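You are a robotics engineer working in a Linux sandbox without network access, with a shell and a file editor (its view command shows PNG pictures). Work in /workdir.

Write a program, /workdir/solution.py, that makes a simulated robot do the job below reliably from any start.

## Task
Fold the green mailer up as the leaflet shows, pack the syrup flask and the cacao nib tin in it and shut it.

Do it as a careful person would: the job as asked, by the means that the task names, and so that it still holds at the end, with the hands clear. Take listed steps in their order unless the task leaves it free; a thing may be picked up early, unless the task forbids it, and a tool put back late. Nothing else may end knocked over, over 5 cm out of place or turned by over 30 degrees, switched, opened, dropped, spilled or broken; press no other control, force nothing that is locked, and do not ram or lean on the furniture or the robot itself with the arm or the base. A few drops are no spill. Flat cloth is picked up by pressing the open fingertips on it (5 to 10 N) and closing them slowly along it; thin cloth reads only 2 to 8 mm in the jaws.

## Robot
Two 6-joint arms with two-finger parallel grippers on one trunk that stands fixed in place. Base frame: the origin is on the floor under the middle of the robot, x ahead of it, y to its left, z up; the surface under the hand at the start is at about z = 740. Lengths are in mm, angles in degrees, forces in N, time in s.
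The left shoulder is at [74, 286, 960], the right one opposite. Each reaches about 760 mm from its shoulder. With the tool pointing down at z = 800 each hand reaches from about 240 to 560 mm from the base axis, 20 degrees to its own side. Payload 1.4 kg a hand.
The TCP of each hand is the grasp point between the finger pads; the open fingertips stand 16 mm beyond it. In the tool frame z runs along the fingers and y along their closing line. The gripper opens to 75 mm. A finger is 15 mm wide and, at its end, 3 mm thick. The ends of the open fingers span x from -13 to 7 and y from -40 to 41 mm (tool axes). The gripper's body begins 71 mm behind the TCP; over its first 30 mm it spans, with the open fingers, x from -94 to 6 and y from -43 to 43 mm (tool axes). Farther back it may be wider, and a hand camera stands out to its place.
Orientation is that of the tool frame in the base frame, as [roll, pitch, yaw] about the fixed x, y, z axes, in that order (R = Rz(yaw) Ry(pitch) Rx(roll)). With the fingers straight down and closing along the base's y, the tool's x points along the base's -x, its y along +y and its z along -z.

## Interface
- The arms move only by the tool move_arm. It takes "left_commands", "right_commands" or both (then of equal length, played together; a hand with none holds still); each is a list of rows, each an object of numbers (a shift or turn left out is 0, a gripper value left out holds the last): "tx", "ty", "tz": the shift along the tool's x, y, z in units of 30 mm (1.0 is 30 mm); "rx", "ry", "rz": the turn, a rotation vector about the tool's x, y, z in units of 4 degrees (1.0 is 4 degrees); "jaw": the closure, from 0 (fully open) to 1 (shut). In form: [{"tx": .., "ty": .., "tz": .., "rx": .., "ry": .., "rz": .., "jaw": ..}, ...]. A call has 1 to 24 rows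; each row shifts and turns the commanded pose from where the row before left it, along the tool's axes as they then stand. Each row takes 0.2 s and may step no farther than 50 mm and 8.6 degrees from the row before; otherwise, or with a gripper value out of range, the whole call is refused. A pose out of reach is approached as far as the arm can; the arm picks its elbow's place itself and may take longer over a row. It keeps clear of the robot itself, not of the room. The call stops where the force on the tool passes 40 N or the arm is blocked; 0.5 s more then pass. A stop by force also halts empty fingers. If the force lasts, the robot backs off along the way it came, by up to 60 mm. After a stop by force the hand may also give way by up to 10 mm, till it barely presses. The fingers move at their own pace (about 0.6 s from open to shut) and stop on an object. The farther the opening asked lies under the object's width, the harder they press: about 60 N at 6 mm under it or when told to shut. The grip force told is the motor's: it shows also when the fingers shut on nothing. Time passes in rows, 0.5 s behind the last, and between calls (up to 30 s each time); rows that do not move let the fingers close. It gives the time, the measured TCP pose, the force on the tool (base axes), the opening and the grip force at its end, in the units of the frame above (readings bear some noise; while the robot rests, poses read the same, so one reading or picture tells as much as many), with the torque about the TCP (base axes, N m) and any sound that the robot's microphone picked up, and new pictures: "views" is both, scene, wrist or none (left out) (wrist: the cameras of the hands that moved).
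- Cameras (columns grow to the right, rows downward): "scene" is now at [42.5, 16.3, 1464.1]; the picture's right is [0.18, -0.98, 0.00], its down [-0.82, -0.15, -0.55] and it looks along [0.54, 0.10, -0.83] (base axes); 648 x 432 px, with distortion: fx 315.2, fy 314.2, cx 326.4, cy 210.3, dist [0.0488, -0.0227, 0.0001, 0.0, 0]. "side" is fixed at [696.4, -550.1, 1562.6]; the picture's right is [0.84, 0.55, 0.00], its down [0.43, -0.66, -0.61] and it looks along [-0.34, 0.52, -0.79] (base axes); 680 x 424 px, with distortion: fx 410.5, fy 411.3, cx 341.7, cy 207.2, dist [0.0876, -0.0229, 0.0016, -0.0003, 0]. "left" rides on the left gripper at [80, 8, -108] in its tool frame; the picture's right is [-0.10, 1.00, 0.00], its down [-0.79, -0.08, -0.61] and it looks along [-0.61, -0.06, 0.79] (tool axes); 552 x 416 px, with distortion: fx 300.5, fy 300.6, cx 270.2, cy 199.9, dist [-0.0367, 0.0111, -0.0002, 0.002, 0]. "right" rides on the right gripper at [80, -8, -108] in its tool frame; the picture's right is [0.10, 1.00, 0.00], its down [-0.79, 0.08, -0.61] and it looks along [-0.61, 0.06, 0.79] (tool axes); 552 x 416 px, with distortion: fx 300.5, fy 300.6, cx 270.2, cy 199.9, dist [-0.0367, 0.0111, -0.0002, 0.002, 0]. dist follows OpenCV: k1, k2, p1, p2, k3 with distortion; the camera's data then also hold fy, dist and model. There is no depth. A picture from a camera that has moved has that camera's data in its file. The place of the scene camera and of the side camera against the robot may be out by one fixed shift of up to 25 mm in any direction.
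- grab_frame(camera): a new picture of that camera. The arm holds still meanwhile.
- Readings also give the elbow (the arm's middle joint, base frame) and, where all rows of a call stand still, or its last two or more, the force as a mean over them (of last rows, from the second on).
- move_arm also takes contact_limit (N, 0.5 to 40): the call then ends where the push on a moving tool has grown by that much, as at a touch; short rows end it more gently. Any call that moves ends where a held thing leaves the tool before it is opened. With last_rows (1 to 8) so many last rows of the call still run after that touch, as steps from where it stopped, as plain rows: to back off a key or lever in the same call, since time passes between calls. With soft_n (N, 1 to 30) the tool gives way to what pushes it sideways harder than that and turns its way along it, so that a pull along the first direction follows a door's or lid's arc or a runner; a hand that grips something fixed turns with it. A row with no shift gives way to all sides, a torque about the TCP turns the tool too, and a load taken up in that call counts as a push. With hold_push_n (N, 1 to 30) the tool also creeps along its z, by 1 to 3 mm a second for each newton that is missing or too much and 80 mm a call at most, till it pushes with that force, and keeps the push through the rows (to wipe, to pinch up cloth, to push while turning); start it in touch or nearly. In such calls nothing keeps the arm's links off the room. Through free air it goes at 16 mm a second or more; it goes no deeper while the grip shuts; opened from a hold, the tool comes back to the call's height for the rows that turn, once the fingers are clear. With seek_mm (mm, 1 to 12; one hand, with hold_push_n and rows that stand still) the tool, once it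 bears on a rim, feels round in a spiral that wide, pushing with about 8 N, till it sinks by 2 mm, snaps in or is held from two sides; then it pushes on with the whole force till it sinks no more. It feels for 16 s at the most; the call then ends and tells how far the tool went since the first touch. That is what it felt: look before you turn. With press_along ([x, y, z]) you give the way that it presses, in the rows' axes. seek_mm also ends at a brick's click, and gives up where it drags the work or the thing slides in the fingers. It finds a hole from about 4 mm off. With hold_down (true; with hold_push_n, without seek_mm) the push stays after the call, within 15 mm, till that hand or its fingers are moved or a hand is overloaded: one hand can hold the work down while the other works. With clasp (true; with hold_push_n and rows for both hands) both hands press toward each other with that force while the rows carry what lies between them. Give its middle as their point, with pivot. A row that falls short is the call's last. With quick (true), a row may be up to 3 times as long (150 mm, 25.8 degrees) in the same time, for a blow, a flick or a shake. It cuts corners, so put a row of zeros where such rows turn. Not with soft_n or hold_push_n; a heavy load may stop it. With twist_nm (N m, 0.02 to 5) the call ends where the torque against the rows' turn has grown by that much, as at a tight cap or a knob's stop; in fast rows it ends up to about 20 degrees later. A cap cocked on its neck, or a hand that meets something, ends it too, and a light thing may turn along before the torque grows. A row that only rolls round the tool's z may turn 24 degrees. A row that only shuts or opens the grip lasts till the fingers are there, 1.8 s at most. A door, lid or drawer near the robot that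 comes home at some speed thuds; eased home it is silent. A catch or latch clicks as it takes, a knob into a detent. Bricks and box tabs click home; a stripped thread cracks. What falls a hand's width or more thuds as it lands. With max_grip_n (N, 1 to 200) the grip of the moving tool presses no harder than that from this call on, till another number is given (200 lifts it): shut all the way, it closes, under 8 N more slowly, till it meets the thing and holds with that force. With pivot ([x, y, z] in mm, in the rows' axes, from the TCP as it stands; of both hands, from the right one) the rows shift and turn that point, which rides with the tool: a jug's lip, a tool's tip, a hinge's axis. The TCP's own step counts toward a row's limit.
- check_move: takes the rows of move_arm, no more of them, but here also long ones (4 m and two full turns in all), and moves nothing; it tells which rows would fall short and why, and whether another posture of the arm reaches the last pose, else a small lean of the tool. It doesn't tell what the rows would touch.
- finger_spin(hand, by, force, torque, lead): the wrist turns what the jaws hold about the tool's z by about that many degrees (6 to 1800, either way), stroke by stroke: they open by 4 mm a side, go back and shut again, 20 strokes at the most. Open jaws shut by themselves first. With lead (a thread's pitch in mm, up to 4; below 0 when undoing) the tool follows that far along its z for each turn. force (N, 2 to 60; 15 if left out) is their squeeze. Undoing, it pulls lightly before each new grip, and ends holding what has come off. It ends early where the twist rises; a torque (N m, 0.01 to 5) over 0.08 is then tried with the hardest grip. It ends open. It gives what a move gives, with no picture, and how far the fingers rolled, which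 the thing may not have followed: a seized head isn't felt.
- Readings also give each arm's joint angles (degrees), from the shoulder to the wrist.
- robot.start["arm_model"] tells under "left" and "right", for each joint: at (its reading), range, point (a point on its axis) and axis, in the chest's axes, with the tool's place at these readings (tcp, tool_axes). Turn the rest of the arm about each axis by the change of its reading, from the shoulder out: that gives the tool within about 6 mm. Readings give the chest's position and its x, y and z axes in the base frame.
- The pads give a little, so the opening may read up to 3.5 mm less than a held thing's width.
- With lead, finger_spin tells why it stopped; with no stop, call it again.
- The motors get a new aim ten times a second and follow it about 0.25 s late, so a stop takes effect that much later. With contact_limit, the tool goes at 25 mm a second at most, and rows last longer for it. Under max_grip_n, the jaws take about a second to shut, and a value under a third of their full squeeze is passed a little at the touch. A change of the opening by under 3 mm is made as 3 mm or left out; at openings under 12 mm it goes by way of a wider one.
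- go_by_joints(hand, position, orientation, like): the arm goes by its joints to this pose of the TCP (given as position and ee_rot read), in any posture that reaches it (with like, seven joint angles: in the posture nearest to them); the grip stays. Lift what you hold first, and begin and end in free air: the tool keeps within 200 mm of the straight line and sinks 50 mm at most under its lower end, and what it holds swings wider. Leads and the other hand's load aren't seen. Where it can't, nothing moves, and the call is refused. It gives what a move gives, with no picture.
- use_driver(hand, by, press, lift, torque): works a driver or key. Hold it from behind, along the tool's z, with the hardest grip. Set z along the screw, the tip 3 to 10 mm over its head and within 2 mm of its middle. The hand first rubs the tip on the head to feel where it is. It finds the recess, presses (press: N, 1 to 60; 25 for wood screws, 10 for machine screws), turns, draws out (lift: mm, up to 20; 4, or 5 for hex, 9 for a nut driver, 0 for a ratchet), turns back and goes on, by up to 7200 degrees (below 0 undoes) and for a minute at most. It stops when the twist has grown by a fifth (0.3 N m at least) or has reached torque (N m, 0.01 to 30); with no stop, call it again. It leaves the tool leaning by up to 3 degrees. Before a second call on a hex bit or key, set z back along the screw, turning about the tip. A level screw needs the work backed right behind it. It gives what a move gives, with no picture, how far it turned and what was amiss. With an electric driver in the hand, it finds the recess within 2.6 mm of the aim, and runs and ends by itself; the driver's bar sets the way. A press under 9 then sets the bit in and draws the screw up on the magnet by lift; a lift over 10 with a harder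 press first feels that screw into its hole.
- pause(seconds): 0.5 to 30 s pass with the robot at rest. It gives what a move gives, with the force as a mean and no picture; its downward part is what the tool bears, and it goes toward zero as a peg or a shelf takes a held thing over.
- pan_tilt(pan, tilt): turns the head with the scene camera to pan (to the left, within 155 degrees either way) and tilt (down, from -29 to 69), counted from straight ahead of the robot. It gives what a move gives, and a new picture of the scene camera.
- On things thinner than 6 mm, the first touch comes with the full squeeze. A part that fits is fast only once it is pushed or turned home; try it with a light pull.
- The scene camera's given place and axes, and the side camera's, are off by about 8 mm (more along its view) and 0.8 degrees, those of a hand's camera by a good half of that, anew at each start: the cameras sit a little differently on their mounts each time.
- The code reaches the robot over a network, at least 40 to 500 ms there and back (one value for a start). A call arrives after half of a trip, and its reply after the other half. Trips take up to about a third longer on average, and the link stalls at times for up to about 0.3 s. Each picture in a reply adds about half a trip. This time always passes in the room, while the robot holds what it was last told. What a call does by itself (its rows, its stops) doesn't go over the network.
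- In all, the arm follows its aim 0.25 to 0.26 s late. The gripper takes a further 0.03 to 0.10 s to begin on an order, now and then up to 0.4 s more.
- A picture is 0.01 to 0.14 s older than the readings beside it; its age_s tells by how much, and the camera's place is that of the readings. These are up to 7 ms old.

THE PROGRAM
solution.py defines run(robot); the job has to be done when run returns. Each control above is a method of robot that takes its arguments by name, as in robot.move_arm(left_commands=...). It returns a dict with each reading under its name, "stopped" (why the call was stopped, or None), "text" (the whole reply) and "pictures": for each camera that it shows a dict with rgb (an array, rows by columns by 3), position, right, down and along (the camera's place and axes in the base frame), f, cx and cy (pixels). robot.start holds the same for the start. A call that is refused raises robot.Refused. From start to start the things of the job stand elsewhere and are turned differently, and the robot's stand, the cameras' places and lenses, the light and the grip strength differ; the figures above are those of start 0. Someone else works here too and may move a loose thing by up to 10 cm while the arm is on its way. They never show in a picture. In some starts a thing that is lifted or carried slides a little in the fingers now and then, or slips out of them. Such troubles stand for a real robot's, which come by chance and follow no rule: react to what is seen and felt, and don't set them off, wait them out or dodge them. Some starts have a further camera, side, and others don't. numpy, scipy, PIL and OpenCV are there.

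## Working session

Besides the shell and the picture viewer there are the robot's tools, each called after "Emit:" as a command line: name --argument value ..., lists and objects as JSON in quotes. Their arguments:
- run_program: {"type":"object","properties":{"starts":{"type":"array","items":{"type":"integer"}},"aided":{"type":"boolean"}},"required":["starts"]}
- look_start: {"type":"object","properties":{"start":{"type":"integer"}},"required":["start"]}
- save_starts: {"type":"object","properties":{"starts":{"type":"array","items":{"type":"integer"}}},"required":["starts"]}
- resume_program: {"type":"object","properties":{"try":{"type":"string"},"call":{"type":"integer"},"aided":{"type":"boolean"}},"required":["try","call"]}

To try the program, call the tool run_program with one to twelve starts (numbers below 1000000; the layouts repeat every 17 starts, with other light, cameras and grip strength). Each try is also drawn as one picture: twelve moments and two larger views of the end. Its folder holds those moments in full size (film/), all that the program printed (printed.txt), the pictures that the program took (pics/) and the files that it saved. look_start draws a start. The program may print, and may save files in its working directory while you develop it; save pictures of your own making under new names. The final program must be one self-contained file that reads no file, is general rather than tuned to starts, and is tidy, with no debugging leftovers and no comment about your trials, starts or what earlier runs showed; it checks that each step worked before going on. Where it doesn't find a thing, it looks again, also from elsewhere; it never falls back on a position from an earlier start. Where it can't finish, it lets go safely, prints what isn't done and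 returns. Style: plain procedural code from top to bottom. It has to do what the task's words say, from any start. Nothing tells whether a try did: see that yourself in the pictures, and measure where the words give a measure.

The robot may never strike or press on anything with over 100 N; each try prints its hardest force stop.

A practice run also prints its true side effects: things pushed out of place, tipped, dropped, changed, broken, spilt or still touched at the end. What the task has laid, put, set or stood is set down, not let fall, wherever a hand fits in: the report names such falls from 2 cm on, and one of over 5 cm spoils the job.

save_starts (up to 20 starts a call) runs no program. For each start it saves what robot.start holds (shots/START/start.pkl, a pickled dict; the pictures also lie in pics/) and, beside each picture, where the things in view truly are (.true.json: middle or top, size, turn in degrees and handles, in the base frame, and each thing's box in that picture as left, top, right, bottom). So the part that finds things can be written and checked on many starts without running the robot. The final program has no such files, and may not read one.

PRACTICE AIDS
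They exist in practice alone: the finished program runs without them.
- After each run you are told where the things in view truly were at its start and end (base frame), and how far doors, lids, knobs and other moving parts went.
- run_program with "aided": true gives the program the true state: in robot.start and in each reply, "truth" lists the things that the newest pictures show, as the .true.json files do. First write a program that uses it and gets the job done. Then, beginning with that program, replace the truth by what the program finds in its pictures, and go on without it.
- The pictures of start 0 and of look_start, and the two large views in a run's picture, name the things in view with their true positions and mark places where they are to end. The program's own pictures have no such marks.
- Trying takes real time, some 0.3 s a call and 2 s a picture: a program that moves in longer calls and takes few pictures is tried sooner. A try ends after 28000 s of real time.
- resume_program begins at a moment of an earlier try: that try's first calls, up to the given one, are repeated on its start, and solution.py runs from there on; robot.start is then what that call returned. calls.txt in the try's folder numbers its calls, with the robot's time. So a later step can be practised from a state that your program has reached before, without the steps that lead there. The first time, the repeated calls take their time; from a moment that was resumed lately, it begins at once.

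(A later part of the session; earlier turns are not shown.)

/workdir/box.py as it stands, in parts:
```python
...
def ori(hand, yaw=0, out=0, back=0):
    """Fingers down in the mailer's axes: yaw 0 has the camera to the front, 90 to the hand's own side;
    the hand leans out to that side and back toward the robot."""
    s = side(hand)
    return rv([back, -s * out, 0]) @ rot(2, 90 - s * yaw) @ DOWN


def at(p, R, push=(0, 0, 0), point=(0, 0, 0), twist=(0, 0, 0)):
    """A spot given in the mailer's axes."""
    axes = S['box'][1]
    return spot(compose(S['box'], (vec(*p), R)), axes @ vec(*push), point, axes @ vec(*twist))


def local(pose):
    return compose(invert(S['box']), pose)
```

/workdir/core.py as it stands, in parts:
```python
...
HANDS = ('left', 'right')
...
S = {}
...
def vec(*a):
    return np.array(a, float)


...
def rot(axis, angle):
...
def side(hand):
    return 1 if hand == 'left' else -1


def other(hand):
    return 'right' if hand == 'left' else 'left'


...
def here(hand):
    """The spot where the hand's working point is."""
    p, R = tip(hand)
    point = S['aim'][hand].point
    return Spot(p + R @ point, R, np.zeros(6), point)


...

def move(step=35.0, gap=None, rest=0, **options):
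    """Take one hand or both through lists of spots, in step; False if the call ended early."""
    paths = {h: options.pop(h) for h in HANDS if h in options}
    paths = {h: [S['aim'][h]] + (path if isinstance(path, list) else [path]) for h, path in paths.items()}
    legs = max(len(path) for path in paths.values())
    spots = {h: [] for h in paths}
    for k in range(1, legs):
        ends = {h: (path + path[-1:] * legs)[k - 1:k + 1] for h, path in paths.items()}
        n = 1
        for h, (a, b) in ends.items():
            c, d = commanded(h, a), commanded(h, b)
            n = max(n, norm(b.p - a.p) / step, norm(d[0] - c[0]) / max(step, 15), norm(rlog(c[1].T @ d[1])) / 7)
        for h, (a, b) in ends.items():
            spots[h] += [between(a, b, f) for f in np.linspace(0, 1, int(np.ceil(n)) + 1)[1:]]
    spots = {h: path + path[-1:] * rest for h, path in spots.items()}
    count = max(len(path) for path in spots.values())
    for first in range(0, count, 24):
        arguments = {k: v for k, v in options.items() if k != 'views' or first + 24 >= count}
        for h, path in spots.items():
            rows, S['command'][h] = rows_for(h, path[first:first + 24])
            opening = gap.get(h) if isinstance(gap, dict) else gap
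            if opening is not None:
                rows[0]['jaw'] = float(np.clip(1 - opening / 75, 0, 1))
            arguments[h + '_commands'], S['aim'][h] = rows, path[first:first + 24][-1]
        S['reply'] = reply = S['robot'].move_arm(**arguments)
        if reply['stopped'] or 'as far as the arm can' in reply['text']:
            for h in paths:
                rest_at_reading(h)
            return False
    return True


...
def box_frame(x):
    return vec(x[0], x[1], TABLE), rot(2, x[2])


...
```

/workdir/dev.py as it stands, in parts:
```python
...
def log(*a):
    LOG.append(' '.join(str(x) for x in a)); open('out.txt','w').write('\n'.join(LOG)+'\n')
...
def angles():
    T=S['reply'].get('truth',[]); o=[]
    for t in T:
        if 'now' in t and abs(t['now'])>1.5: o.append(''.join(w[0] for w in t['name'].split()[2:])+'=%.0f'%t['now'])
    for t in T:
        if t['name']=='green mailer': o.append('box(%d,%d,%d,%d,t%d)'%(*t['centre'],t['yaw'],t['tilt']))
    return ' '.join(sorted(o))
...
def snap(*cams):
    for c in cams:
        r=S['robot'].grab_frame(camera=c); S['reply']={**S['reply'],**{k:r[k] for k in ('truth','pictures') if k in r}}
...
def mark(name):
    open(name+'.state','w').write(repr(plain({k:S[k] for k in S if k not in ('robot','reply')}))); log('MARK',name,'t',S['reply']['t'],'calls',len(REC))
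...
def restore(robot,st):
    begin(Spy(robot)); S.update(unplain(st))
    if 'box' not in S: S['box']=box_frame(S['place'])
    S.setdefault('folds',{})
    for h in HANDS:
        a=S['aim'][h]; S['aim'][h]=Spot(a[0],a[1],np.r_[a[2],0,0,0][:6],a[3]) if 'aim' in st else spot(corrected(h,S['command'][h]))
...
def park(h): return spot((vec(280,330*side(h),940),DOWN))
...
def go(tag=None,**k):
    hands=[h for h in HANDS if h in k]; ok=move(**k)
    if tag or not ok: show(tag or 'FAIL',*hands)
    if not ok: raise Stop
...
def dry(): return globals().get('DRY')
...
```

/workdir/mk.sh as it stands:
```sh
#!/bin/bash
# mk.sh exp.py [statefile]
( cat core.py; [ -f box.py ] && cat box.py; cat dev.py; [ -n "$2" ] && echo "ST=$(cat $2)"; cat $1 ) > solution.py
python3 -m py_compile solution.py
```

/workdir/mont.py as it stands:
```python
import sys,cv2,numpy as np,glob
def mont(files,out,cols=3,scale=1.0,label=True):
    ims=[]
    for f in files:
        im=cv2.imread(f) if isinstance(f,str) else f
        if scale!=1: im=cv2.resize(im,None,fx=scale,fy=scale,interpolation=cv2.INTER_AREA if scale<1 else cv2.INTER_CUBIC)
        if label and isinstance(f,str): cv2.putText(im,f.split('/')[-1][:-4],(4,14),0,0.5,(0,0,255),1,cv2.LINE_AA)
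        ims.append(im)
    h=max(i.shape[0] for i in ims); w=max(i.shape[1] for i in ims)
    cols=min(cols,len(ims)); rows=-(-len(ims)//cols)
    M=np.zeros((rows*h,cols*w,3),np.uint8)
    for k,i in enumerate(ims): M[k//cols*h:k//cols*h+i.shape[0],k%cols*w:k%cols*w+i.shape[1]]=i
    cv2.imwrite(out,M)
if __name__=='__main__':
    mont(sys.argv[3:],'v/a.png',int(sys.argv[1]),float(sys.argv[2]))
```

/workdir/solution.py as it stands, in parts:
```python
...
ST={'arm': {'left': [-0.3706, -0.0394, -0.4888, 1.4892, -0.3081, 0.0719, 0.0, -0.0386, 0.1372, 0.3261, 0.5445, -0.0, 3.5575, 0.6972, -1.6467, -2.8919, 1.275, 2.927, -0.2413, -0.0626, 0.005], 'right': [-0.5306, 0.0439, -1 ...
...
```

View /workdir/v/a.png

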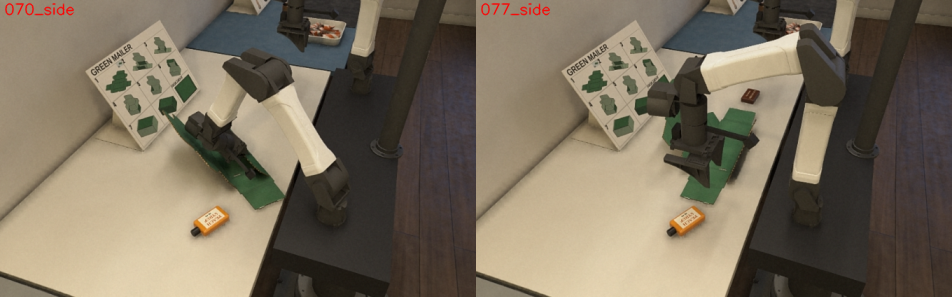

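```bash
cd /workdir && python3 - <<'E'
s=open('core.py').read()
s=s.replace("def move(step=35.0, gap=None, rest=0, **options):","def move(step=35.0, gap=None, gradual=False, rest=0, **options):")
s=s.replace("""    for first in range(0, count, 24):
""","""    began = {h: S['reply'][h + '_opening'] for h in spots}
    for first in range(0, count, 24):
""")
s=s.replace("""                rows[0]['jaw'] = float(np.clip(1 - opening / 75, 0, 1))
""","""                for k, row in enumerate(rows, first + 1):
                    share = min(1, k / (count - rest)) if gradual else 1
                    row['jaw'] = float(np.clip(1 - (began[h] + (opening - began[h]) * share) / 75, 0, 1))
""")
open('core.py','w').write(s)
s=open('dev.py').read()
s+='''
def true_box(guess):
    if dry(): S['place']=np.array(guess,float)
    else:
        snap('scene'); t=[t for t in S['reply']['truth'] if t['name']=='green mailer']
        if t: S['place']=vec(*t[0]['centre'][:2],t[0]['yaw'])
    S['box']=box_frame(S['place'])
def tilted(edge,y,yaw,angle):
    R=rot(2,yaw)@rot(0,-angle); return vec(*edge)-R@vec(0,y,0),R
def pad(h,lean,roll=0,yaw=0):
    s=side(h); return rot(2,s*yaw)@rot(1,-s*lean)@rot(0,roll)@ori(h)
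def finger(R,way,gap,x=0,up=0):
    """the tip of the finger that lies toward way"""
    return x,np.sign(R[:,1]@vec(*way))*gap/2,-up
'''
open('dev.py','w').write(s)
E
cat > e10.py <<'E'
def ears():
    for t in (-1,1):
        def P(h,z,gap,F=0,dx=0,Fy=0):
            R=ori(h,-90,35); return at((-side(h)*(112+dx),t*22,z),R,(0,Fy,-F),finger(R,(0,-t,0),gap))
        both=lambda f:{h:f(h) for h in HANDS}
        go(gap=75,**both(lambda h:[P(h,75,75,0,75),P(h,15,75,0,12)]))
        go('on',step=8,**both(lambda h:P(h,5,75,6)))
        go('ear',step=3,gap=14,gradual=True,**both(lambda h:P(h,5,14,6,0,-t*1.5))); snap('side')
        go('off',step=15,gap=75,gradual=True,**both(lambda h:P(h,5,75,5)))
        go(**both(lambda h:[P(h,15,75,0,12),P(h,75,75,0,75)]))
def door(a):
    b=other(a); s=-side(a); w='r' if s>0 else 'l'; n=(w+'ow',w+'wt',w+'iw'); gap=40
    def P(R,x,z,N=0,T=0,gap=40): return at((s*x,5,z),R,(-s*N,0,T),finger(R,(s,0,-.5),gap,5))
    Rb=ori(b,0,5,25); H=lambda z,F=0,N=0: at((-s*40,-25-z*.4,z),Rb,(s*N,0,-F))
    R1=pad(a,12,5,10); R2=pad(a,30,5,10); R3=pad(a,55,5,10)
    go(gap={a:gap,b:30},**{a:[P(R1,245,130),P(R1,245,60)],b:[H(110),H(60)]})
    go('down',step=20,**{a:[P(R1,243,14),P(R1,243,0,0,-2.5)],b:[H(8),H(5,18)]}); z0=local(here(a))[0][2]
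    go('lift',step=4,**{a:[P(R1,236,z0,2,-2.5),P(R1,236,z0,3.5,-2.5),P(R1,236,z0,3,0),P(R1,235,z0+16,3,1)]})
    go('off',step=12,**{a:[P(R1,235,z0+16),P(R1,250,z0+18),P(R2,246,z0+10),P(R2,244,z0+1,0,-2.5)]})
    go('scoop',step=6,**{a:[P(R2,236,z0+1,3.5,-2.5),P(R3,235,z0+2,3.5,-2),P(R3,215,z0+2,2.5,-1)]})
    def D(angle,r,lean,F):
        c,n_=np.cos(np.radians(angle)),np.sin(np.radians(angle))
        return P(pad(a,lean),93.2+r*c+1.4*n_,1.4+r*n_-1.4*c,F*n_,F*c,75)
    go('raise',step=12,gap=75,gradual=True,**{a:D(20,85,60,1)})
    S['folds'].update({n[0]:60,w+'fe':70,w+'be':70})
    go('raise',step=12,**{a:[D(35,72,60,2),D(60,64,50,4)]}); snap('side')
    S['folds'].update({n[0]:122,w+'fe':135,w+'be':135})
    go('over',step=12,**{a:[D(90,62,35,6),D(122,62,28,8)],b:[H(5,18,2),H(5,18,4)]}); snap('side','scene')
    S['folds'].update({n[0]:45,w+'fe':62,w+'be':62})
    go('back',step=20,**{a:[D(90,64,35,3),D(60,68,50,1),D(38,72,55,0),D(38,170,55,0)],b:[H(5,18)]*4})
    go(**{a:park(a),b:[H(8),H(110)]}); snap('side','scene'); log(angles())
def main(robot):
    restore(robot,ST); S['folds']=dict(fw=55,bw=55); true_box((368,8,-90))
    ears(); true_box((368,8,-90)); log(angles()); mark('ears')
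    door('right'); mark('door')
E
./mk.sh e10.py runs/030_start1/walls.state && python3 dry.py 3,8,18 | grep -v '\^'
```

```text
1 t4 lr 17 | boxl 7.8 f+1.1 lfe 16 | boxr 7.8 f-1.1 rfe 16
2 t6 lr 3 | ik 10 r [ 13  32 147  -6  60 107] 2 | boxl 5.4 f-1.1 low 2 | boxr 5.4 f+1.1 row 2
3 t7 lr 4 | ik 11 r [ 12  33 145  -5  60 107] 0 | boxl -3.9 f+1.1 lfe 0 | boxr -3.9 f-1.1 rfe 0
4 t9 lr 4 | ik 10 r [ 13  32 147  -6  59 107] 3 | boxl -9.2 f+1.2 lfe 0 | boxr -9.2 f-1.2 rfe 0
5 t10 lr 4 | boxl 7.8 f+1.1 lfe 0 | boxr 7.8 f-1.1 rfe 0
6 t13 lr 7 | boxl 7.8 f-1.1 lbe 6 | boxr 7.8 f+1.1 rbe 6
7 t14 lr 3 | boxl 5.4 f+1.1 low 2 | boxr 5.4 f-1.1 row 2
8 t16 lr 4 | boxl -3.9 f-1.1 lbe 0 | boxr -3.9 f+1.1 rbe 0
9 t17 lr 4 | boxl -9.2 f-1.2 lbe 0 | boxr -9.2 f+1.2 rbe 0
10 t19 lr 4 | boxl 7.8 f-1.1 lbe 0 | boxr 7.8 f+1.1 rbe 0
    
    MARK ears t 18.8 calls 10
11 t23 lr 18 | plate 4.5 cam  l 17
12 t26 lr 8 | plate 17.5 cam  l 7
13 t28 r 9
14 t31 r 9
15 t34 r 10 | boxr 6.5 f-1.1 riw 9
16 t35 r 5 | table 2.8 f-1.1 r 0 | boxr -0.0 f-1.1 riw 0
17 t38 r 7 | boxr 6.8 f-1.1 riw 6
18 t40 lr 8 | hands 1.3 f-1.3 f+1.0 7 | cmd -1.2 j5 f+1.3 7 | plate 18.2 cam  l 1 | boxr 3.9 f+1.2 riw 7
19 t43 lr 13 | hands 10.8 f-1.4 f+1.0 0 | cmd 10.2 j5 f+1.2 0 | plate 17.5 cam  l 2
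20 t47 lr 12 | plate 4.9 cam  l 9
    
    MARK door t 46.6 calls 20
```

View /workdir/v/a.png

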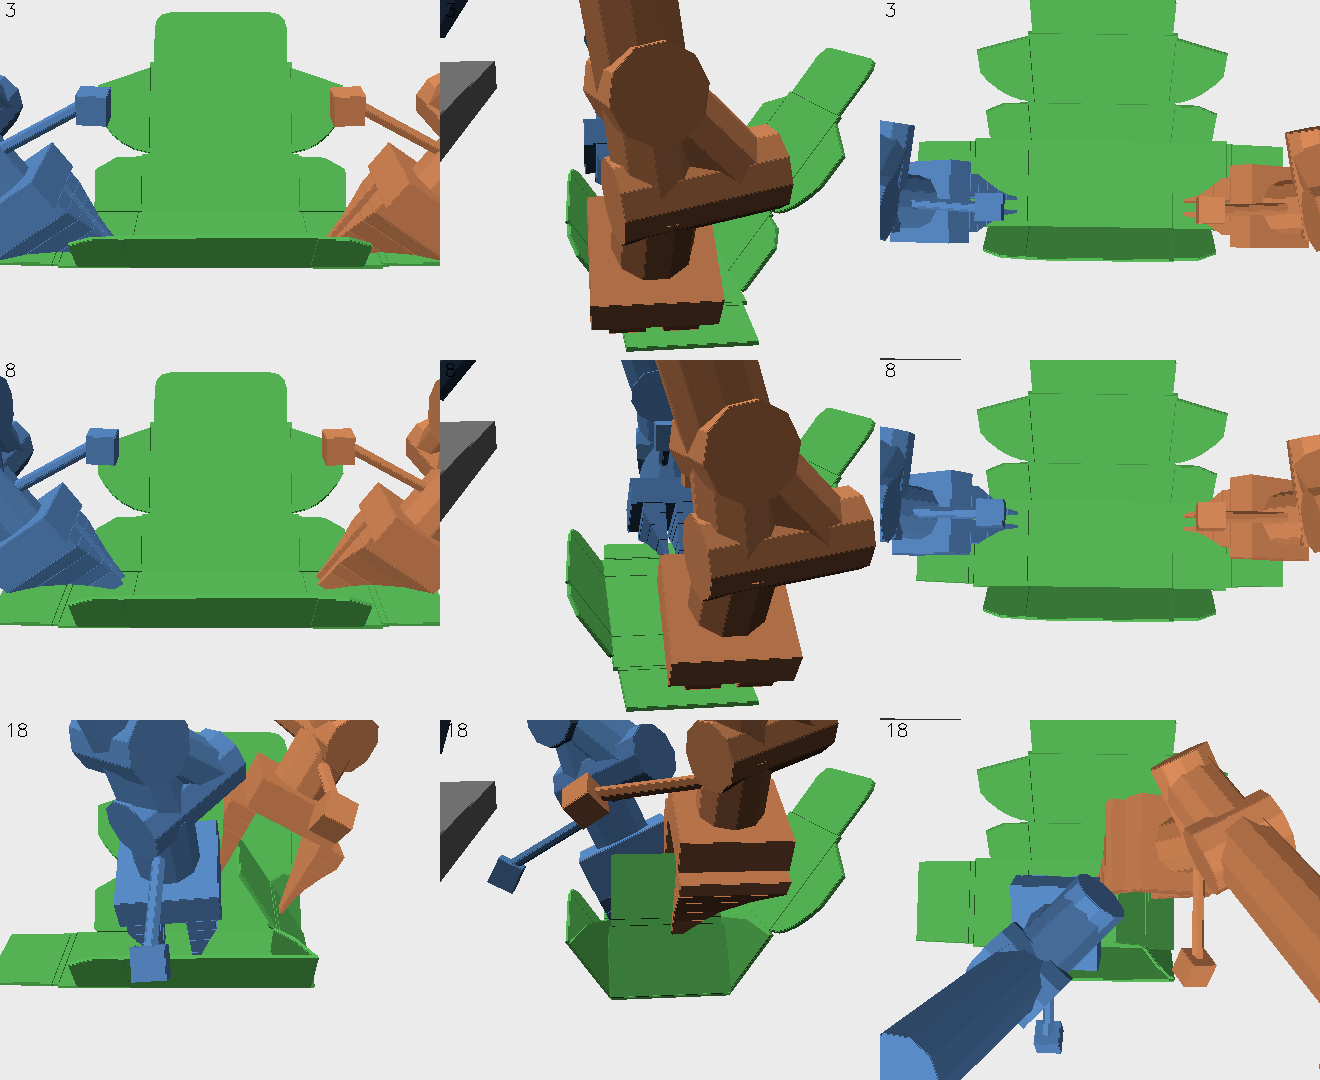

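```bash
cd /workdir && ls
```

```text
L.py
__pycache__
box.py
cal.pkl
cam.py
core.py
dev.py
dry.py
drydir
e1.py
e10.py
e2.py
e3.py
e4.py
e5.py
e6.py
e7.py
e8.py
e9.py
fitk.py
geo.py
last.sh
lib0.py
mk.sh
model.py
mont.py
pics
runs
shots
solution.py
start0
t.py
t2.py
truth.py
v
vis0.py
```

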